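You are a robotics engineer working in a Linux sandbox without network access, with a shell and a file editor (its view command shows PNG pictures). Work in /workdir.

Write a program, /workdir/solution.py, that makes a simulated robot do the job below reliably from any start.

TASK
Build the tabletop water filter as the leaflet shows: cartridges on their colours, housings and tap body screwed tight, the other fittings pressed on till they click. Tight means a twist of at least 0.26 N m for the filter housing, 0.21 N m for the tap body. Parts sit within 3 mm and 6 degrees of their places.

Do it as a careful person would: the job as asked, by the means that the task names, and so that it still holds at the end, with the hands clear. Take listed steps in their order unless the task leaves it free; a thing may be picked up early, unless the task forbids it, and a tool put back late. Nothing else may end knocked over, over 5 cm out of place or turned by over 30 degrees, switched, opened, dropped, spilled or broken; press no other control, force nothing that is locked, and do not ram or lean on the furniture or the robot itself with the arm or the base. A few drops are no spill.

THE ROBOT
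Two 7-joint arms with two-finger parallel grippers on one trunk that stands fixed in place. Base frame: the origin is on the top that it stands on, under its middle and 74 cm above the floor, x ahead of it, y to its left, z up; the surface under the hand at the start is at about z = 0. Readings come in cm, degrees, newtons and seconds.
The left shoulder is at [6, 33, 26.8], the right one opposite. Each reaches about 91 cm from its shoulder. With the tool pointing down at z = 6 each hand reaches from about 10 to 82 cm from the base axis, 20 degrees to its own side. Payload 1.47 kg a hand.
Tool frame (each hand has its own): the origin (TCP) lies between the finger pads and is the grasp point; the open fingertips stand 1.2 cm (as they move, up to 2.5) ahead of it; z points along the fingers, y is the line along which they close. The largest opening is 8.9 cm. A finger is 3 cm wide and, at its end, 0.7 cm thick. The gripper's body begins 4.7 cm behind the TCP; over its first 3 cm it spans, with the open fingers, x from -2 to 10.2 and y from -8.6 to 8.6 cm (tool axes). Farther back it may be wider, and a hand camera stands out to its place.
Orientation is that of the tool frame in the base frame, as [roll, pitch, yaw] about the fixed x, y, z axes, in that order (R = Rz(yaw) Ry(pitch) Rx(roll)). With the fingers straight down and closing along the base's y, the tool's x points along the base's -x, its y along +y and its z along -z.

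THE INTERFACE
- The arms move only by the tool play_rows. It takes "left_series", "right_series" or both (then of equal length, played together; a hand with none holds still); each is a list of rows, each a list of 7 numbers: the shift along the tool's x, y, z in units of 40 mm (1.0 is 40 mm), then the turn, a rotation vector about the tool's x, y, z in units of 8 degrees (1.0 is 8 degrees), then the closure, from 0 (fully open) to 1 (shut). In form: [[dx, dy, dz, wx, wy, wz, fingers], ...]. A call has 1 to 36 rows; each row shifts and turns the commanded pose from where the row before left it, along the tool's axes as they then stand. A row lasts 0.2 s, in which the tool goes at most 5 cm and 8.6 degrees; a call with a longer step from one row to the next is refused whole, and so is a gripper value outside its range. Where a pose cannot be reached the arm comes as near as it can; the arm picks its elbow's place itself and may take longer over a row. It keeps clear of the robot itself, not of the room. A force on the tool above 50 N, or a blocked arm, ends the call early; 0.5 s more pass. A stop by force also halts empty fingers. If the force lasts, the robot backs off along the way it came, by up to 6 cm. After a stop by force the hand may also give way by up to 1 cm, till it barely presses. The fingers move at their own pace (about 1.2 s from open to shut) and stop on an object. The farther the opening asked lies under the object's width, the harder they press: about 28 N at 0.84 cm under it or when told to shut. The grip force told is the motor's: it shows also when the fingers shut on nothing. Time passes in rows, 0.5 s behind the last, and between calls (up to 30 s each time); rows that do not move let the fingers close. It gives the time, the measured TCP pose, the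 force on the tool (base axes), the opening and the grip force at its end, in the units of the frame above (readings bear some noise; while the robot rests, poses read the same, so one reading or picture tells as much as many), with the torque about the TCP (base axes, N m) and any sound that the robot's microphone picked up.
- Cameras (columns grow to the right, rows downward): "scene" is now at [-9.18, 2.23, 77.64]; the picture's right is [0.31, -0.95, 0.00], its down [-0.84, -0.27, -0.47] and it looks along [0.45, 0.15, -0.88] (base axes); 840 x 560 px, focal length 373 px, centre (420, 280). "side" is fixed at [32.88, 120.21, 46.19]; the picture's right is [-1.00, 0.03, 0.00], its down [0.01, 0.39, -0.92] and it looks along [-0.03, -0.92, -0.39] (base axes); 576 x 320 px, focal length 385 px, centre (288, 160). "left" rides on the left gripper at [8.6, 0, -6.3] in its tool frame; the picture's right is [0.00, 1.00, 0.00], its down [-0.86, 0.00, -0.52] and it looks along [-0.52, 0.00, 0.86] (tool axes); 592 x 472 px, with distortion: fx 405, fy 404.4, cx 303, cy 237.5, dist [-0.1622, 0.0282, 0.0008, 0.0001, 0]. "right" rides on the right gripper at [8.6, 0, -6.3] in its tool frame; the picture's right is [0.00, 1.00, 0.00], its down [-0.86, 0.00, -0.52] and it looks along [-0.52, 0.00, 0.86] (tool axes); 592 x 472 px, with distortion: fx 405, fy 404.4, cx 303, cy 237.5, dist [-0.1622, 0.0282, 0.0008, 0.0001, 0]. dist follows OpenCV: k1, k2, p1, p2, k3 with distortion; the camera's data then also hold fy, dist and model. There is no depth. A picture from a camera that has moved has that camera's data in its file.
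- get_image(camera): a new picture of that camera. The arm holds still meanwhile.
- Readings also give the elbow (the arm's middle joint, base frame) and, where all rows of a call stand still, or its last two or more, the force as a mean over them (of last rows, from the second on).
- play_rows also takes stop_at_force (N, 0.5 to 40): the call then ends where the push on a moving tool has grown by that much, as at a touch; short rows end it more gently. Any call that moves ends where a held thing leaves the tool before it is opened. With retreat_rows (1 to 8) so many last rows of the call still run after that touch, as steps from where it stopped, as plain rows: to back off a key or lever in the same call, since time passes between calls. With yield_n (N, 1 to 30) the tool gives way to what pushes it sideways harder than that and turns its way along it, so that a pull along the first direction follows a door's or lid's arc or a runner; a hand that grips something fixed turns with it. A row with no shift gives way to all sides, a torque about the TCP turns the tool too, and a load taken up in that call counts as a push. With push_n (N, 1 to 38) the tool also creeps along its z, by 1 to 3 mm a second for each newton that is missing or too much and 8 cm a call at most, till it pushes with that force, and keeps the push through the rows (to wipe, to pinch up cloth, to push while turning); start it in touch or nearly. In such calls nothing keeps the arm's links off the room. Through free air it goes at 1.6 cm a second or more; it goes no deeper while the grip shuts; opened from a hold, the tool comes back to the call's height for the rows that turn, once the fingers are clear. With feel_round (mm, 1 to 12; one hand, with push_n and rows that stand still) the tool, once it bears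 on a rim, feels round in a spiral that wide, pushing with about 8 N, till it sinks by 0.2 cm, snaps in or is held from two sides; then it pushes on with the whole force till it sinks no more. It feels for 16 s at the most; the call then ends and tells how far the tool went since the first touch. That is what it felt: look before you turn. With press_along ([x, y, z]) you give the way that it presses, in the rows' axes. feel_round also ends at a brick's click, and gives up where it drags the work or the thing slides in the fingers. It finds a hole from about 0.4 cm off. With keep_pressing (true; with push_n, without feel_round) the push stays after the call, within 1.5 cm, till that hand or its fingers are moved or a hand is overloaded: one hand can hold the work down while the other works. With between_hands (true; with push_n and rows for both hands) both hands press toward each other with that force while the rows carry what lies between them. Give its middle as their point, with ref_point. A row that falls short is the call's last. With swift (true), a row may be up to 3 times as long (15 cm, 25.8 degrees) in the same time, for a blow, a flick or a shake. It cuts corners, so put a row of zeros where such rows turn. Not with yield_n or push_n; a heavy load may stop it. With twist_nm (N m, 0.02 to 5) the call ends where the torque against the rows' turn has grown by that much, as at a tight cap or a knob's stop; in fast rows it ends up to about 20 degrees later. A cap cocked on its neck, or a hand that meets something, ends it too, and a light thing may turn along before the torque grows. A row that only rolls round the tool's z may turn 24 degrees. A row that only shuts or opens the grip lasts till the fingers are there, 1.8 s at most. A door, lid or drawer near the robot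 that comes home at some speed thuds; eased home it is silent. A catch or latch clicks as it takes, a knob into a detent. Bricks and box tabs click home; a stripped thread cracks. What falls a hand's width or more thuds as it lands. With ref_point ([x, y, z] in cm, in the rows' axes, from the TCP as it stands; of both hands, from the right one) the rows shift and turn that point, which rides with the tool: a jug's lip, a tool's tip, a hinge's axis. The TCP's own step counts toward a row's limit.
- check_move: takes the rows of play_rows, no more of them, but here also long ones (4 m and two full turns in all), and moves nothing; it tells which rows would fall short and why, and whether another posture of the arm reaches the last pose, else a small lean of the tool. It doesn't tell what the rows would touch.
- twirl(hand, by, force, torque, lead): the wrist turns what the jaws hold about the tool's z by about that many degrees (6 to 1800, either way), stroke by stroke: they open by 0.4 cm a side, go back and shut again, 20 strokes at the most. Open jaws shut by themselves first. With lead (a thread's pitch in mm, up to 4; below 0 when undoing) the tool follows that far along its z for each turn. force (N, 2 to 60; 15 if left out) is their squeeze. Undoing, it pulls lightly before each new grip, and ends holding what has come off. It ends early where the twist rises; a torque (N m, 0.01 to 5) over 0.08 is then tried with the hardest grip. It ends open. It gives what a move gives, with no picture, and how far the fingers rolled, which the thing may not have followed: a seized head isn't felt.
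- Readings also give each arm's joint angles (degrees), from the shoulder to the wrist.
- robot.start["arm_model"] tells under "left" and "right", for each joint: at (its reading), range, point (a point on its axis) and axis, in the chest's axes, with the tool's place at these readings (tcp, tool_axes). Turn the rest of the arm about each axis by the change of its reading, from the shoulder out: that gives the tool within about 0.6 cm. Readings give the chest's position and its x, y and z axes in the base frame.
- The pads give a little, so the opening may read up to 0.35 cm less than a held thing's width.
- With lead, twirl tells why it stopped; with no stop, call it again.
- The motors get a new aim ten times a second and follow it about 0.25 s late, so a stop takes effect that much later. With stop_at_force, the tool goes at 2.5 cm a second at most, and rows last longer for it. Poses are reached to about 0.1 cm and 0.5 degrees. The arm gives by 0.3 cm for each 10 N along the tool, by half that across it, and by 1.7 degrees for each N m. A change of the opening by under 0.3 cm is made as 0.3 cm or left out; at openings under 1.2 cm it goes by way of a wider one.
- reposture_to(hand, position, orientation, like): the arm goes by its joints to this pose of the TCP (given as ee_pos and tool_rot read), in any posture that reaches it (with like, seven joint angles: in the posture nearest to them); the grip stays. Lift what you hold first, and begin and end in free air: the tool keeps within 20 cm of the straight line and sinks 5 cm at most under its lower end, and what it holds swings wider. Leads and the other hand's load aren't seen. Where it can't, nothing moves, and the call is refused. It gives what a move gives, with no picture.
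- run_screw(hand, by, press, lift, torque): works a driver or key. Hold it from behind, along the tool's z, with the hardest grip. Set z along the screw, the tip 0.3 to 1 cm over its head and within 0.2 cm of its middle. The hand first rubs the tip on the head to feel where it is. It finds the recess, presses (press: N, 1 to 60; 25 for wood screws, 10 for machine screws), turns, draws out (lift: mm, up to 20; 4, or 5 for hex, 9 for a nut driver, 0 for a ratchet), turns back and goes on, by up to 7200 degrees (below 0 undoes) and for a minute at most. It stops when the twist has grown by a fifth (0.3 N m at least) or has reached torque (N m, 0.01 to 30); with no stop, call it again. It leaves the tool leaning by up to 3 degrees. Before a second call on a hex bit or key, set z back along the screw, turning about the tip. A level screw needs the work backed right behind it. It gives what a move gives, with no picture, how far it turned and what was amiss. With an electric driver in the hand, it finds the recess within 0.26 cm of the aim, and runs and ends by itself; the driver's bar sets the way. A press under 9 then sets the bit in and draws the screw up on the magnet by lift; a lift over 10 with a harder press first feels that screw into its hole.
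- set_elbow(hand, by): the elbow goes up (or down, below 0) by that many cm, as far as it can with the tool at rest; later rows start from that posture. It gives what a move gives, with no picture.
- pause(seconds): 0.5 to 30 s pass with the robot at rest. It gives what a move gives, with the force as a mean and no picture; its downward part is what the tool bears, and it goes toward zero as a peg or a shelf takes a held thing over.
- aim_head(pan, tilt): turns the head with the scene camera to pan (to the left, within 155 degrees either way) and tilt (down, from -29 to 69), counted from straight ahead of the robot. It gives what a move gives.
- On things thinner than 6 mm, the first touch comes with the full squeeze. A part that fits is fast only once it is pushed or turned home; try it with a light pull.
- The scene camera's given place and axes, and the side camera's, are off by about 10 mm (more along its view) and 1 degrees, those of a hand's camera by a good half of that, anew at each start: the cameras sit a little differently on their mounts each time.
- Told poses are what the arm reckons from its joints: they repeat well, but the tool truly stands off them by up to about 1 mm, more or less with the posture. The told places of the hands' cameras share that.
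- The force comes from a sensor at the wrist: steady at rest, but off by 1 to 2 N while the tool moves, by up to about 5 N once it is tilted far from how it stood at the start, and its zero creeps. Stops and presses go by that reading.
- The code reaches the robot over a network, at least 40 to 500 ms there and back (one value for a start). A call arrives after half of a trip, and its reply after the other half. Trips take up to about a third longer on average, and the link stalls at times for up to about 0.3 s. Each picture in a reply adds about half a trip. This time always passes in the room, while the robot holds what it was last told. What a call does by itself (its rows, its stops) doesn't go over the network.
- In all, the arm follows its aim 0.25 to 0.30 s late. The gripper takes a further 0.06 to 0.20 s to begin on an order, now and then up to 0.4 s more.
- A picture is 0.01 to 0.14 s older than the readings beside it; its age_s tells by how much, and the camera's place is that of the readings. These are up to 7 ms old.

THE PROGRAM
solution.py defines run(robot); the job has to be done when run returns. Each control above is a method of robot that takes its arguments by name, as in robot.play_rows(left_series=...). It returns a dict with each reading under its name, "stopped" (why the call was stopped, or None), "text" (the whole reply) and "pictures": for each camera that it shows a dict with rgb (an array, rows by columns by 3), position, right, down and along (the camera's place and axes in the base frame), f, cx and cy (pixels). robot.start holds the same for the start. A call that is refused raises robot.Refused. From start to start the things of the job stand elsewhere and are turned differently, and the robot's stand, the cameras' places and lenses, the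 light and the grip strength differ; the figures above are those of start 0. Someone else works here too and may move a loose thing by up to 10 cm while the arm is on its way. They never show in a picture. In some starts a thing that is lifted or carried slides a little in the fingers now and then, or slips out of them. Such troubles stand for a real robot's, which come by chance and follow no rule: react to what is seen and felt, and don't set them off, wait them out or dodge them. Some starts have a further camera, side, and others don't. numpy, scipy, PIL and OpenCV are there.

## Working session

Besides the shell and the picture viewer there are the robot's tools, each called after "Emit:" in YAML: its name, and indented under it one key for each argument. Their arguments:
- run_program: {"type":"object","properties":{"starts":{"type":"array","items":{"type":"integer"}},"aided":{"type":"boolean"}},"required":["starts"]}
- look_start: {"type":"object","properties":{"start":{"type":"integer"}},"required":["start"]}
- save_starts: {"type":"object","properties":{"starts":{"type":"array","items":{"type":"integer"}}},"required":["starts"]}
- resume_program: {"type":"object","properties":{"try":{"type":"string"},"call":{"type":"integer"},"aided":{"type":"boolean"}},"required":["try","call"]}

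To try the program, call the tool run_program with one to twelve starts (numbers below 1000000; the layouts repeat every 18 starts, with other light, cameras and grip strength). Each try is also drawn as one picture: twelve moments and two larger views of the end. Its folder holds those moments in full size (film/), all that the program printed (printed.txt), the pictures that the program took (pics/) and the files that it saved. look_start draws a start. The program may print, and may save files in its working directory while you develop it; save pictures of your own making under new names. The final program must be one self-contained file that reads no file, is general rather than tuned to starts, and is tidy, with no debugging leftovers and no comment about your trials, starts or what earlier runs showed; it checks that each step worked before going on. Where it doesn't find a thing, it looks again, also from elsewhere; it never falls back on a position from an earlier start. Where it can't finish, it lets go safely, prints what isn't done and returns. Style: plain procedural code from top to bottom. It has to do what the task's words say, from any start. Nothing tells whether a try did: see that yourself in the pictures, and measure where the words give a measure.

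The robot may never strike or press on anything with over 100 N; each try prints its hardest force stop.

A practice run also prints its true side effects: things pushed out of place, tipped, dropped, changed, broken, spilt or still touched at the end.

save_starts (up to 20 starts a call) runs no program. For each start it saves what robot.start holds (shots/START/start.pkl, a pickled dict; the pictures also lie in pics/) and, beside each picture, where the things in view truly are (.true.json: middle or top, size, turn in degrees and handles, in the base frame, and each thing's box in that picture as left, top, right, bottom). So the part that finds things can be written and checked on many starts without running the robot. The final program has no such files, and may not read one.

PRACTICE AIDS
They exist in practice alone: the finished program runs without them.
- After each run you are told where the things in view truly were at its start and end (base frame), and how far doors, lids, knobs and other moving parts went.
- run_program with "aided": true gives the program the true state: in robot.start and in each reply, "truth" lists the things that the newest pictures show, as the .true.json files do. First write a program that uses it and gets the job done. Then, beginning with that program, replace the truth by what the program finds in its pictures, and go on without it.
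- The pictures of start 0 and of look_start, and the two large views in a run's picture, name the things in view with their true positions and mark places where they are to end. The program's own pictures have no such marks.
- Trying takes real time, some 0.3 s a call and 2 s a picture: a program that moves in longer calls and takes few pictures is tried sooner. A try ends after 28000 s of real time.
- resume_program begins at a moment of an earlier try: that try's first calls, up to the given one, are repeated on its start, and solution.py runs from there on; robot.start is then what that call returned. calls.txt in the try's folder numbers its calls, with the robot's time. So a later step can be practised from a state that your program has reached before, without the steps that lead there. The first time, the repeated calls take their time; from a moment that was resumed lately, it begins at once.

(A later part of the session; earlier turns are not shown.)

```bash
cd /workdir && ls && wc -l src/*.py && cat ed.py && cat src/10_head.py src/20_arm.py
```

```text
__pycache__
build.py
c6.pkl
cal1.pkl
cal1.py
cl.sh
core.py
dev.py
dv.py
e1.py
e2.py
e3.py
ed.py
fake.py
kin0.py
lg.py
lib0.py
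m1.pkl
m1.py
m10.py
m11.py
m2.pkl
m2.py
m3.py
m4.py
m5.py
m6.py
m7.py
m8.py
m9.pkl
m9.py
mkw.py
mont.py
ortho.py
ov.py
pics
runs
shots
solution.py
src
src_c3
src_c6
src_c7
src_c8
src_c9
start0
t1.py
t10.py
t11.py
t12.py
t13.py
t14.py
t15.py
t16.py
t17.py
t18.py
t19.py
t2.py
t20.py
t21.py
t22.py
t23.py
t24.py
t25.py
t26.py
t27.py
t28.py
t29.py
t3.py
t30.py
t31.py
t32.py
t33.py
t34.py
t35.py
t36.py
t37.py
t38.py
t39.py
t4.py
t5.py
t6.py
t7.py
t8.py
t9.py
u.py
v
vis0.py
w
x
   97 src/10_head.py
  154 src/20_arm.py
  248 src/30_move.py
  142 src/40_shapes.py
  243 src/50_see.py
  187 src/60_find.py
  126 src/65_room.py
  262 src/70_plan.py
   93 src/75_survey.py
  322 src/80_handle.py
  100 src/90_job.py
 1974 total
def sub(f,a,b,n=1):
    f='/workdir/src/'+f; s=open(f).read(); assert s.count(a)>=1,(f,a[:60]); assert n==0 or s.count(a)==n,(f,a[:60],s.count(a)); open(f,'w').write(s.replace(a,b))
def cut(f,a,b,new):
    f='/workdir/src/'+f; s=open(f).read(); i=s.index(a); j=s.index(b,i) if b else len(s); open(f,'w').write(s[:i]+new+s[j:])
"""Builds the tabletop water filter as its leaflet shows.

Lengths are in cm and angles in degrees. Poses are 4 x 4 matrices in the robot's base frame.
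"""
import time
from contextlib import suppress
from functools import lru_cache
from itertools import islice, pairwise, product

import cv2
import numpy as np
from scipy.spatial.transform import Rotation

HANDS = ("left", "right")
SIDE = {"left": 1, "right": -1}
OTHER = {"left": "right", "right": "left"}
FULL_OPEN = 8.89
UP = np.array([0.0, 0.0, 1.0])

S = {}  # all that the program knows at the moment


class Trouble(Exception):
    """A step did not work."""


class Moved(Exception):
    """A thing was seen to lie otherwise than was thought."""


class Lost(Exception):
    """A thing is neither in the fingers nor where it was."""


# ---------------------------------------------------------------- poses

def turn(axis, degrees):
    """The pose that turns about an axis through the origin."""
    x, y, z = np.asarray(axis, float) / np.linalg.norm(axis)
    k = np.array([[0, -z, y], [z, 0, -x], [-y, x, 0]])
    pose = np.eye(4)
    pose[:3, :3] += np.sin(np.radians(degrees)) * k + (1 - np.cos(np.radians(degrees))) * k @ k
    return pose


def shift(x, y, z):
    pose = np.eye(4)
    pose[:3, 3] = x, y, z
    return pose


def placed(x, y, z, yaw=0.0):
    return shift(x, y, z) @ turn(UP, yaw)


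def raised(pose, height):
    return shift(0, 0, height) @ pose


def inverse(pose):
    back = np.eye(4)
    back[:3, :3] = pose[:3, :3].T
    back[:3, 3] = -pose[:3, :3].T @ pose[:3, 3]
    return back


def carry(pose, points):
    return points @ pose[:3, :3].T + pose[:3, 3]


def nudged(pose, change):
    """The pose shifted by change[:3] and turned by the rotation vector change[3:], in its own axes."""
    step = shift(*change[:3])
    step[:3, :3] = cv2.Rodrigues(np.radians(np.asarray(change[3:], float)))[0]
    return pose @ step


def turn_vector(matrix):
    return np.degrees(cv2.Rodrigues(np.ascontiguousarray(matrix[:3, :3]))[0].ravel())


def wrap(degrees):
    return (degrees + 180) % 360 - 180


def bearing(vector):
    return np.degrees(np.arctan2(vector[1], vector[0]))


def heading(degrees):
    return np.array([np.cos(np.radians(degrees)), np.sin(np.radians(degrees)), 0.0])


def pointing_down(point, yaw, tilt=0.0):
    """A tool pose with the camera's side toward yaw; tilt lifts that side."""
    return placed(*point, yaw) @ turn((0, 1, 0), -tilt) @ np.diag([1.0, -1.0, -1.0, 1.0])


# ---------------------------------------------------------------- the robot's shape

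def read_pose(hand):
    pose = shift(*S["reading"][hand + "_ee_pos"])
    pose[:3, :3] = Rotation.from_euler("xyz", S["reading"][hand + "_tool_rot"], degrees=True).as_matrix()
    return pose


def tool(hand):
    """The tool's pose: by the newest picture if nothing has moved since, or else as read."""
    return S["fine"][hand] if hand in S["fine"] else read_pose(hand)


def joints(hand):
    return np.array(S["reading"][hand + "_joint angles"], float)


def opening(hand):
    return S["reading"][hand + "_opening"]


def felt(hand):
    """The force and the torque on the tool, beyond what was read when it was last tared."""
    return np.r_[S["reading"][hand + "_contact_force"], S["reading"][hand + "_torque"]] - S[hand]["zero"]


def tare(hand):
    S[hand]["zero"] = S[hand]["zero"] + felt(hand)


def fingertip(width):
    """How far the fingertips stand ahead of the TCP at this opening."""
    return np.sqrt(5.5 ** 2 - (width / 2 - 0.9) ** 2) - 3.0


def learn_arms(start):
    for hand in HANDS:
        model = start["arm_model"][hand]
        chest = np.array(start["chest position"], float)
        axes = np.array(model["axis"], float)
        axes /= np.linalg.norm(axes, axis=1)[:, None]
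        rest = shift(*(model["tcp"] + chest))
        rest[:3, :3] = Rotation.from_matrix(np.array(model["tool_axes"]).T).as_matrix()
        cross = np.array([[[0, -z, y], [z, 0, -x], [-y, x, 0]] for x, y, z in axes])
        S[hand] = {"at": np.array(model["at"]), "range": np.array(model["range"]), "rest": rest,
                   "points": np.array(model["point"]) + chest, "axes": axes, "cross": cross,
                   "grip": FULL_OPEN, "load": None, "zero": np.zeros(6), "mount": MOUNT, "bias": np.eye(4),
                   "finger margin": 90, "white": np.array([1.03, 1, 0.96], np.float32)}
    S["margin"] = MARGINS[0]
    choose_park(PARKS[0])


def forward(hand, angles):
    """The tool's pose and each joint's point and axis at these joint angles."""
    arm = S[hand]
    change = np.radians(angles - arm["at"])[:, None, None]
    turns = np.eye(3) + np.sin(change) * arm["cross"] + (1 - np.cos(change)) * (arm["cross"] @ arm["cross"])
    steps = np.zeros((7, 4, 4))
    steps[:, :3, :3], steps[:, 3, 3] = turns, 1
    steps[:, :3, 3] = arm["points"] - np.einsum("nij,nj->ni", turns, arm["points"])
    for k in range(1, 7):
        steps[k] = steps[k - 1] @ steps[k]
    points = np.einsum("nij,nj->ni", steps[:, :3, :3], arm["points"]) + steps[:, :3, 3]
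    return steps[6] @ arm["rest"], points, np.einsum("nij,nj->ni", steps[:, :3, :3], arm["axes"])


def solve(hand, angles, goal, rounds=6):
    """The joint angles nearest to the given ones that reach the goal, or None."""
    for _ in range(rounds):
        pose, points, axes = forward(hand, angles)
        miss = np.r_[(goal[:3, 3] - pose[:3, 3]) / 30, np.radians(turn_vector(goal @ inverse(pose)))]
        size = np.linalg.norm(miss)
        if size < 0.004:
            return angles
        arms = (pose[:3, 3] - points) / 30
        sweep = axes[:, [1, 2, 0]] * arms[:, [2, 0, 1]] - axes[:, [2, 0, 1]] * arms[:, [1, 2, 0]]
        jacobian = np.hstack([sweep, axes])
        step = jacobian @ np.linalg.solve(jacobian.T @ jacobian + 5e-4 * np.eye(6), miss)
        angles = angles + np.degrees(step * min(1, 0.5 / np.abs(step).max()))
    return None


def joint_margin(hand, angles):
    low, high = S[hand]["range"].T
    return min((angles - low).min(), (high - angles).min())


def arm_balls(hand, angles):
    """Balls (x, y, z, radius) that hold the arm: 9 for column and shoulder, 7 to the elbow, 9 to the flange."""
    pose, points, axes = forward(hand, angles)
    shoulder, elbow, wrist = points[1], points[3], points[4]
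    upper = (points[2] - shoulder) / np.linalg.norm(points[2] - shoulder)
    fore = axes[4] * np.sign(axes[4] @ (wrist - elbow))
    bulge = -SIDE[hand] * axes[1]
    balls = [(shoulder - UP * 24.8, 6.0), (shoulder - UP * 19, 5.0), (shoulder - UP * 14, 5.0),
             (shoulder - UP * 9, 5.3), (shoulder - UP * 3, 5.5), (shoulder, 5.8),
             (shoulder + 7 * bulge, 6.0), (shoulder + 8 * bulge + 7 * upper, 5.5),
             (shoulder + 6 * bulge + 13 * upper, 5.5)]
    balls += [(shoulder + k * upper, 5.5) for k in (12, 18, 24)]
    balls += [(elbow + k * axes[3], 5.5) for k in (-5, 0, 5)] + [(wrist - 30 * fore, 5.5)]
    balls += [(wrist - k * fore, 5.0) for k in (24, 18, 12, 6, 0)]
    balls += [((wrist + pose[:3, 3] - 24.7 * pose[:3, 2]) / 2, 5.0)]
    balls += [(pose[:3, 3] - k * pose[:3, 2], 4.4) for k in (25, 20, 15)]
    return pose, np.array([[*centre, radius] for centre, radius in balls])


MARGINS = (2.2, 0, -3)  # extra room from the arms: by choice, at need, and to get out of a tight spot
MAST = np.array([[0, 0, 2, 6.8], [0, 0, 6, 6.5], [0, 0, 10, 6.0], [5, 0, 10.5, 3.5]]
                + [[-0.15 * k, 0, 11 + k, 3.5] for k in range(5, 66, 5)], float)


@lru_cache(maxsize=200)
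def gripper_points(width):
    """Points on the gripper's skin in the tool frame: those of the fingers, and those of the rest."""
    tip, half = fingertip(width), width / 2
    fingers = [(x, side * (half + out), tip - back)
               for back, thick in ((0, 0.7), (0.8, 1.45), (1.7, 1.45), (2.6, 1.45), (3.5, 1.45), (4.4, 1.45))
               for x in (-1.5, -0.75, 0, 0.75, 1.5) for out in (0, thick) for side in (-1, 1)]
    swing = np.radians(54.15) - np.arcsin((half - 0.9) / 5.5)
    heel, knee = np.array([half + 1.45, tip - 4.4]), np.array([3.5 + 5.3 * np.cos(swing), 5.3 * np.sin(swing) - 8.95])
    rest = [(x, side * y, z) for part in np.linspace(1 / 6, 1, 6) for y, z in [heel + part * (knee - heel)]
            for x in np.array([-1, 0, 1]) * (1.5 if part < 0.7 else 0.9) for side in (-1, 1)]
    rest += [(x, y, -5.0) for x in (-1.8, 0, 1.8) for y in np.linspace(-5.2, 5.2, 7)]
    for z, wide, long in ((-7.7, 2.4, 5.4), (-9.5, 3.3, 5.2), (-12, 3.9, 4.6)):
        rest += [(wide * np.cos(a), long * np.sin(a), z) for a in np.radians(np.arange(0, 360, 22.5))]
    rest += [(x, y, z) for x, z in ((6.9, -5.9), (9.0, -4.65), (10.3, -6.7), (8.2, -8.0), (-5.5, -10.5), (-5.5, -14.5))
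             for y in (-1.4, 0, 1.4)]
    rest += [(x, 0, z) for x, z in ((6.5, -9.5), (5.0, -11.0))]
    return np.array(fingers, float), np.array(rest, float)


def hand_points(width, load=None):
    return np.vstack(gripper_points(width) + (() if load is None else (load,)))


def standing_balls(hand, angles):
    """Balls round an arm that stands still, with its gripper."""
    pose, balls = arm_balls(hand, angles)
    spots = np.array([(0, 0, -9, 5), (0, 5, -5, 4), (0, -5, -5, 4), (0, 4, 0, 2.5), (0, -4, 0, 2.5), (9, 0, -7, 3)], float)
    return np.vstack([balls, np.c_[carry(pose, spots[:, :3]), spots[:, 3]]]) + (0, 0, 0, S["margin"])


def self_gap(hand, angles, points, others):
    """The least distance of the arm and the given tool points from the rest of the robot, and the arm's balls."""
    pose, balls = arm_balls(hand, angles)
    skin = carry(pose, points)
    fixed = np.vstack([others, balls[:12] + (0, 0, 0, 0.7 * S["margin"])])
    gap = (np.linalg.norm(skin[:, None] - fixed[:, :3], axis=2) - fixed[:, 3]).min()
    for moving, still in ((balls[9:], others), (balls[19:], balls[:9])):
        apart = np.linalg.norm(moving[:, None, :3] - still[:, :3], axis=2) - moving[:, 3:] - still[:, 3]
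        gap = min(gap, apart.min())
    return gap, balls
```

```bash
cd /workdir && cat src/30_move.py src/40_shapes.py
```

```text
# ---------------------------------------------------------------- moving

CELL, MAP_CORNER, MAP_SHAPE = 0.25, np.array([-60.0, -120.0]), (640, 960)
TRAVEL_HEIGHT = 12.5  # what travels stays above every loose thing
ROLL_LIMIT = 165  # of the last joint
PARKS = (115, 160)  # bearings at which an idle arm's shoulder bulges away from the middle of the table


def cells(points):
    index = ((points[..., :2] - MAP_CORNER) / CELL).astype(int)
    return np.clip(index[..., 0], 0, MAP_SHAPE[0] - 1), np.clip(index[..., 1], 0, MAP_SHAPE[1] - 1)


def widened(heights, margin):
    size = 2 * int(round(margin / CELL)) + 1
    return cv2.dilate(heights, cv2.getStructuringElement(cv2.MORPH_ELLIPSE, (size, size)))


def headroom(heights, points):
    """How far the points stay above the height map at the least (over the last axis of a stack)."""
    return (points[..., 2] - heights[cells(points)]).min(axis=-1)


def polar(hand, pose):
    """A pose as bearing and distance from the shoulder, height, lean (two numbers) and yaw, both from the bearing."""
    offset = pose[:3, 3] - S[hand]["points"][1]
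    local = turn(UP, -bearing(offset)) @ pose
    lean = np.cross(-UP, local[:3, 2])
    angle = np.degrees(np.arctan2(np.linalg.norm(lean), -local[2, 2]))
    lean *= angle / max(np.linalg.norm(lean), 1e-9)
    yaw = bearing((nudged(np.eye(4), np.r_[0, 0, 0, -lean]) @ local)[:3, 0])
    return np.array([bearing(offset), np.hypot(*offset[:2]), pose[2, 3], lean[0], lean[1], yaw])


def from_polar(hand, values):
    around, distance, height, lean_x, lean_y, yaw = values
    x, y, _ = S[hand]["points"][1] + distance * heading(around)
    return nudged(placed(x, y, height, around), (0, 0, 0, lean_x, lean_y, 0)) @ pointing_down((0, 0, 0), yaw)


def rows_apart(start, goal, step=4.9):
    return max(np.linalg.norm((goal - start)[:3, 3]) / step, np.linalg.norm(turn_vector(inverse(start) @ goal)) / 8.4)


def line(start, goal, step=4.9):
    """Poses on the straight way to the goal, a row apart."""
    way, rotation = goal[:3, 3] - start[:3, 3], turn_vector(inverse(start) @ goal)
    count = int(rows_apart(start, goal, step)) + 1
    return [shift(*(way * k / count)) @ nudged(start, np.r_[0, 0, 0, rotation * k / count])
            for k in range(1, count + 1)]


def through(start, corners):
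    """Poses on the straight ways from corner to corner, a row apart."""
    poses = [start]
    for corner in corners:
        if np.abs(corner - poses[-1]).max() > 1e-3:
            poses += line(poses[-1], corner)
    return poses[1:]


def roll_sense(hand):
    """1 where the last joint turns the tool about its z, -1 where against it."""
    return np.sign(S[hand]["axes"][6] @ S[hand]["rest"][:3, 2])


def lean(pose):
    return np.degrees(np.arccos(np.clip(-pose[2, 2], -1, 1)))


def posture(hand, pose):
    """The joint angles that put the tool at the pose with the elbow up, or None."""
    angles, place = np.array([0, 0, 0, 100.0, 0, 80, 0]), polar(hand, pose)
    if place[1] > 84:
        return None
    home = polar(hand, forward(hand, angles)[0])
    angles[0] = np.sign(S[hand]["axes"][0][2]) * wrap(place[0] - home[0])
    angles[6] = roll_sense(hand) * home[5]
    for part in (0.5, 1):
        angles = solve(hand, angles, from_polar(hand, [place[0], *(home + part * (place - home))[1:5], 0]), 12)
        if angles is None:
            return None
    angles[6] = wrap(angles[6] + turn_vector(inverse(forward(hand, angles)[0]) @ pose)[2] * roll_sense(hand))
    return angles if abs(angles[6]) < ROLL_LIMIT else None


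def is_clear(hand, angles, points, others, room):
    """Whether the arm keeps off its joints' ends, the rest of the robot and the room."""
    if angles is None or joint_margin(hand, angles) < 6:
        return False
    apart, balls = self_gap(hand, angles, points[::3], others)
    return apart > 1 + min(S["margin"], 0) and headroom(room["widest"], balls[12:, :3] - balls[12:, 3:] * UP) > 0.5


def follow(hand, angles, poses, points, others, room):
    """The joint angles after rows through the poses, or None where the arm cannot go or would touch something."""
    for pose in poses:
        angles = None if angles is None else solve(hand, angles, pose)
        if not is_clear(hand, angles, points, others, room):
            return None
    return angles


def rest_of_robot(hand):
    return np.vstack([MAST, standing_balls(OTHER[hand], joints(OTHER[hand]))])


def lacking_height(pose, points, room, floor):
    """How far the tool has to be raised to be above the floor and well above all that is under it."""
    skin = carry(pose, points)
    return max(2.2 - headroom(room["wide"], skin), floor - skin[:, 2].min())


def exits(pose, points, room, extra):
    """The ways from a pose to the height of travel, as corners: straight up, or first back along a leaning tool."""
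    up = raised(pose, max(1.5 - headroom(room["roomy"], carry(pose, points)), 0))
    back = line(up, up @ shift(0, 0, -11), 1)
    free = lean(pose) > 10 and all(headroom(room["roomy"], carry(spot, points)) > 0.5 for spot in back)
    return [way + [raised(way[-1], max(lacking_height(way[-1], points, room, TRAVEL_HEIGHT) + extra, 0))]
            for way in [[pose], [pose, up, back[-1]]][:1 + free]]


def sweep(stops, step):
    """Joint angles on the even way from stop to stop, at most step apart."""
    return [angles for first, last in pairwise(stops)
            for angles in np.linspace(first, last, int(np.abs((last - first) * (1, 1, 1, 1, 1, 1, 0.4)).max() / step) + 2)[1:]]


def route(hand, start, angles, goal, points, room, others):
    """A free way to the goal: poses up, stops in joint angles, poses down, and the angles at its end; or None."""
    if np.linalg.norm((goal - start)[:2, 3]) < 6 and np.linalg.norm(turn_vector(inverse(start) @ goal)) < 35:
        level = line(raised(start, max(goal[2, 3] - start[2, 3], 0)), raised(goal, max(start[2, 3] - goal[2, 3], 0)), 1)
        lift = max(0.8 - min(headroom(room["near"], carry(pose, points)) for pose in level), 0)
        poses = through(start, [raised(start, level[0][2, 3] + lift - start[2, 3]), raised(level[-1], lift), goal])
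        end = follow(hand, angles, poses, points, others, room)
        if end is not None:
            return poses, [], [], end
    for extra in (0.5, 5, 12):
        for out, into in product(exits(start, points, room, extra), exits(goal, points, room, extra)):
            up, down = through(start, out), through(into[-1], into[::-1])
            first, last = follow(hand, angles, up, points, others, room), posture(hand, into[-1])
            end = follow(hand, last, down, points, others, room)
            if first is None or end is None:
                continue
            for stops in ([first, last], [first, np.r_[first[0], last[1:]], last], [first, np.r_[last[0], first[1:]], last]):
                if all(lacking_height(forward(hand, angles)[0], points, room, TRAVEL_HEIGHT) < 0.7
                       and is_clear(hand, angles, points, others, room) for angles in sweep(stops, 6)):
                    return up, stops, down, end
    return None


def command(name, **arguments):
    """Calls one of the robot's controls and keeps its readings."""
    try:
        S["reading"], S["fine"] = getattr(S["robot"], name)(**arguments), {}
    except S["robot"].Refused as refusal:
        raise Trouble("a move was refused: %s" % refusal) from None
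    S["heard"] += str(S["reading"].get("heard") or "")
    if "left the tool" in (S["reading"].get("stopped") or ""):
        raise Lost("it has slipped out of the fingers")
    return S["reading"]


def rows_through(start, poses, width):
    rows = []
    for pose in poses:
        step = inverse(start) @ pose
        closure = np.clip(1 - width / FULL_OPEN, 0, 1)
        rows.append([float(value) for value in (*step[:3, 3] / 4, *turn_vector(step) / 8, closure)])
        start = pose
    return rows


def play(hand, poses, **options):
    """Takes the tool through the poses; returns why it stopped early, or None."""
    for first in range(0, len(poses), 34):
        part = poses[first:first + 34]
        part = line(tool(hand), part[0], 4.98) + part[1:]
        reply = command("play_rows", **{hand + "_series": rows_through(tool(hand), part, S[hand]["grip"])}, **options)
        if reply["stopped"]:
            return reply["stopped"]
    return None


def go(hand, poses):
    stopped = poses and play(hand, poses + poses[-1:])
    if stopped or poses and np.linalg.norm(tool(hand)[:3, 3] - poses[-1][:3, 3]) > 0.6:
        raise Trouble("the %s hand did not get there: %s" % (hand, stopped))


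def swing(hand, angles, pose):
    """Takes the arm by its joints to the pose, in the posture nearest to the angles."""
    rotation = Rotation.from_matrix(pose[:3, :3]).as_euler("xyz", degrees=True)
    if command("reposture_to", hand=hand, position=pose[:3, 3].tolist(), orientation=rotation.tolist(),
               like=angles.tolist())["stopped"]:
        raise Trouble("the %s arm was stopped" % hand)


def tool_points(hand):
    return hand_points(max(S[hand]["grip"], opening(hand)), S[hand]["load"])


def free_way(hand, goal, margins=MARGINS):
    """A route from where the arm is, with the first of the margins that allows one."""
    for S["margin"] in margins:
        way = route(hand, tool(hand), joints(hand), goal, tool_points(hand), S["room"], rest_of_robot(hand))
        if way:
            return way
    return None


def park_pose(hand):
    return from_polar(hand, [SIDE[hand] * S["park"], 42, 44, 0, 0, 0])


def choose_park(around):
    S["park"] = around
    for hand in HANDS:
        S[hand]["parked"] = posture(hand, park_pose(hand))


def travel(hand, goal, detour=True):
    """Takes the tool to the goal through free air: in rows if the posture stays good that way, or else by joints."""
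    way = free_way(hand, goal)
    if way is None and detour:
        park(hand)
        way = free_way(hand, goal)
    if way is None:
        raise Trouble("no free way for the %s hand" % hand)
    up, stops, down, end = way
    corners = [tool(hand)] + up
    for pose, beyond in pairwise(forward(hand, angles)[0] for angles in sweep(stops, 1)):
        corners += [pose] if rows_apart(corners[-1], beyond) > 1 else []
    poses = through(tool(hand), corners + [forward(hand, last)[0] for last in stops[-1:]] + down)
    by_rows = follow(hand, joints(hand), poses, tool_points(hand), rest_of_robot(hand), S["room"])
    if not stops or by_rows is not None and np.abs(by_rows - end).max() < 20:
        return go(hand, poses)
    go(hand, up)
    for angles in sweep(stops, 80):
        swing(hand, angles, forward(hand, angles)[0])
    go(hand, down)


def park(hand):
    """Takes the arm out of the way."""
    if np.linalg.norm(tool(hand)[:3, 3] - park_pose(hand)[:3, 3]) > 2:
        travel(hand, park_pose(hand), False)

# ---------------------------------------------------------------- the shapes of things
# A solid is (colour, corner points, core line); a shape is a set of convex solids.

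def rod(colour, start, end, radius, end_radius=None, sides=36):
    start, end = np.array(start, float), np.array(end, float)
    axis = (end - start) / np.linalg.norm(end - start)
    across = np.cross(axis, (0, 1, 0) if abs(axis[1]) < 0.9 else (1, 0, 0))
    across /= np.linalg.norm(across)
    angles = np.arange(sides)[:, None] * 2 * np.pi / sides
    circle = np.cos(angles) * across + np.sin(angles) * np.cross(axis, across)
    return colour, np.vstack([start + radius * circle, end + (end_radius or radius) * circle]), (start, end)


def lathe(*sections, at=(0, 0)):
    """Upright round solids, each given as (colour, bottom, top, radius[, radius at the top])."""
    return [rod(colour, (*at, bottom), (*at, top), *radii) for colour, bottom, top, *radii in sections]


def block(colour, low, high):
    corners = np.array([(x, y, z) for x in (low[0], high[0]) for y in (low[1], high[1]) for z in (low[2], high[2])], float)
    middle, half = corners.mean(axis=0), np.ptp(corners, axis=0) / 2
    along = np.where(half == half.max(), half - np.median(half), 0)
    return colour, corners, (middle - along, middle + along)


def hoop(colour, inner, outer, bottom, top, at=(0, 0), count=12):
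    solids = []
    for k in range(count):
        rays = np.array([heading(360 * (k + part) / count) for part in np.linspace(0, 1, 4)])
        corners = np.vstack([rays * radius + (*at, z) for radius in (inner, outer) for z in (bottom, top)])
        solids.append((colour, corners, (corners[0], corners[3])))
    return solids


def frame(colour, length, width, wall, bottom, top, at=(0, 0)):
    (x, y), a, b = at, length / 2, width / 2
    return ([block(colour, (x - a, y + k, bottom), (x + a, y + k + wall, top)) for k in (-b, b - wall)]
            + [block(colour, (x + k, y - b, bottom), (x + k + wall, y + b, top)) for k in (-a, a - wall)])


def beneath(solid, depth):
    """The solid, to be drawn before whatever stands on it."""
    return solid[0], solid[1], (np.array([0.0, 0.0, -depth]), np.array([0.0, 0.0, -depth - 1]))


def shape(solids):
    points = np.vstack([solid[1] for solid in solids])
    ends = np.cumsum([len(solid[1]) for solid in solids])
    middle = (points.min(axis=0) + points.max(axis=0)) / 2
    return {"points": points, "spans": list(zip(np.r_[0, ends[:-1]], ends)), "middle": middle,
            "colours": [solid[0] for solid in solids], "cores": np.array([solid[2] for solid in solids], float),
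            "radius": np.linalg.norm(points - middle, axis=1).max()}


def cartridge_shape(colour, pleats):
    return shape(lathe(("hole", -0.01, 0, 0.65), (colour, 0, 1.4, 1.9), (pleats, 1.4, 7.6, 1.8),
                       (colour, 7.6, 9.2, 1.9), ("hole", 9.2, 9.21, 0.65)))


def elbow_shape(colour):
    return shape(lathe(("hole", -0.01, 0, 0.55), (colour, 0, 3.1, 0.9), (colour, 3.1, 3.4, 0.9, 0.65))
                 + [rod(colour, (0, -0.6, 2.5), (0, -1.9, 2.5), 0.7), rod("white", (0, -1.9, 2.5), (0, -2.2, 2.5), 0.6)])


def spout_shape():
    bend = [(3.35 - 3.35 * np.cos(a), 0, 6.85 + 3.35 * np.sin(a)) for a in np.radians(np.arange(0, 181, 15))]
    path = [(0, 0, 2.6)] + bend + [(6.7, 0, 6.15)]
    return shape(lathe(("chrome", 0, 2.2, 0.95), ("chrome", 2.2, 2.6, 0.95, 0.6))
                 + [rod("chrome", a, b, 0.6, sides=16) for a, b in zip(path, path[1:])]
                 + lathe(("black", 5.1, 6.15, 0.65), at=(6.7, 0)))


TOP, DECK = 3.8, 3.75  # heights of the base's marks and of its deck
SOCKETS = {"yellow": (-11.9, 3.3), "black": (-3.4, 3.3), "green": (5.1, 3.3)}
STUBS = {"red": (-13.9, -4.2), "orange": (-9.4, -4.2), "grey": (-4.4, -4.2), "blue": (0.6, -4.2), "pink": (12.93, 3.3)}
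STUD, WELL_FRAME = (5.6, -4.2), (12.3, -4.02)
PEGS = [(4.0, 8.45), (-9.0, 8.55), (-9.0, -0.4), (-9.55, -8.4), (-4.05, -8.4)]  # on the right tray; the first bears the spout


def base_marks():
    solids = []
    for colour, at in STUBS.items():
        solids += [beneath(lathe((colour, TOP, TOP + 0.02, 1.19), at=at)[0], 100)]
        solids += lathe(("white", TOP, TOP + 1.2, 0.5), ("white", TOP + 1.2, TOP + 1.32, 0.5, 0.4), at=at)
    for colour, (x, y) in SOCKETS.items():
        solids += [beneath(block(colour, (x - 2.98, -0.94, TOP), (x + 2.98, 0.14, TOP + 0.02)), 100),
                   beneath(lathe((colour, TOP, TOP + 0.05, 2.1), at=(x, y))[0], 100)]
        solids += hoop("white", 2.1, 2.34, TOP, TOP + 1.3, (x, y))
        solids += lathe((colour, TOP, TOP + 2.15, 0.6), (colour, TOP + 2.15, TOP + 2.35, 0.6, 0.4), at=(x, y))
    return (solids + lathe(("yellow", TOP, TOP + 1.55, 0.58), at=STUD)
            + frame("deck", 7.4, 6.4, 0.3, TOP, TOP + 0.5, WELL_FRAME))


def tray_shape(fittings):
    corners = np.array([(*(heading(a)[:2] * 1.3 + np.sign(heading(a)[:2]) * 11.35), z)
                        for a in np.arange(5, 360, 10) for z in (0, 0.5)])
    rim = [beneath(solid, 100) for solid in frame("tray", 25.1, 25.1, 0.4, 0.5, 0.8)]
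    return shape([beneath(("tray", corners, None), 200)] + rim + fittings)


def finger_shape(width):
    tip, solids = fingertip(width) - 0.2, []
    for side in (-1, 1):
        for colour, back, thick, ahead in (("finger", 3.8, 0.72, 0), ("deck", 7.0, 1.1, 0.9), ("deck", 9.0, 3.5, 4.5)):
            inner, outer = sorted((side * width / 2, side * (width / 2 + thick)))
            solids.append(block(colour, (-1.45, inner, tip - back), (1.45, outer, tip - ahead)))
    return shape(solids)


SHAPES = {
    "base": shape([beneath(block("deck", (-16.4, -7.7, 0), (16.6, 7.3, DECK)), 200)] + base_marks()),
    "marks": shape(base_marks()),
    "socket": shape(lathe(("white", 0.4, 1.35, 2.3))),
    "ring tray": tray_shape([block("tray", (-11.8, y - 0.25, 0.5), (11.8, y + 0.25, 1.2)) for y in (-10.05, -7.65)]),
    "peg tray": tray_shape([block("tray", (6.45, y - 0.25, 0.5), (11.05, y + 0.25, 1.2)) for y in (-9.7, -8.1)]
                           + lathe(("grey", 0.5, 5.55, 0.69), at=(10.7, 8.55))
                           + [lathe(("grey", 0.5, 1.55, 0.48), at=at)[0] for at in PEGS]),
    "ring": shape(hoop("red", 2.49, 2.8, 0, 0.42, count=24)),
    "yellow cartridge": cartridge_shape("yellow", "pleats"),
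    "black cartridge": cartridge_shape("black", "black"),
    "green cartridge": cartridge_shape("green", "pleats"),
    "housing": shape(lathe(("blue", 0, 1.35, 2.78), ("clear", 1.35, 7.3, 2.7), ("blue", 7.3, 9.65, 2.8),
                           ("blue", 9.65, 10.2, 2.8, 2.1))),
    "drip well": shape(frame("grey", 6.6, 5.6, 0.3, 0, 1.7) + frame("rim", 6.55, 5.55, 0.25, 1.7, 1.78)
                       + [beneath(block("grey", (-3.3, -2.8, 0), (3.3, 2.8, 0.2)), 50)]),
    "tap washer": shape(lathe(("black", 0, 0.6, 1.9), ("hole", 0.6, 0.61, 0.68))),
    "mineral cartridge": shape(lathe(("hole", -0.01, 0, 0.52), ("pink", 0, 2.4, 1.6), ("white", 2.4, 6.4, 1.61),
                                     ("pink", 6.4, 7.8, 1.6), ("pink", 7.8, 8.4, 1.6, 1.07))),
    "drip grid": shape([beneath(block("black", (-2.9, -2.4, 0), (2.9, 2.4, 1.2)), 50)]
                       + lathe(("black", 1.2, 2.55, 0.65), ("rim", 2.55, 2.56, 0.6), at=(2.1, 0))
                       + [beneath(block("hole", (x - 0.15, -2.0, 1.19), (x + 0.15, 2.0, 1.2)), 25)
                          for x in np.arange(-2.35, 2.4, 0.67)]),
    "tap body": shape(lathe(("hole", -0.01, 0, 0.7), ("chrome", 0, 4.6, 1.4), ("chrome", 4.6, 5.0, 1.4, 1.0),
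                            ("yellow", 5.0, 6.3, 0.5))),
    "flow knob": shape(lathe(("hole", -0.01, 0, 0.52), ("blue", 0, 2.0, 1.4), ("blue", 2.0, 2.2, 1.4, 1.15))),
    "gauge": shape(lathe(("hole", -0.01, 0, 0.52), ("yellow", 0, 1.8, 0.88), ("chrome", 1.8, 3.38, 2.0),
                         ("white", 3.38, 3.4, 1.88))),
    "orange elbow": elbow_shape("orange"),
    "red elbow": elbow_shape("red"),
    "spout": spout_shape(),
}
```

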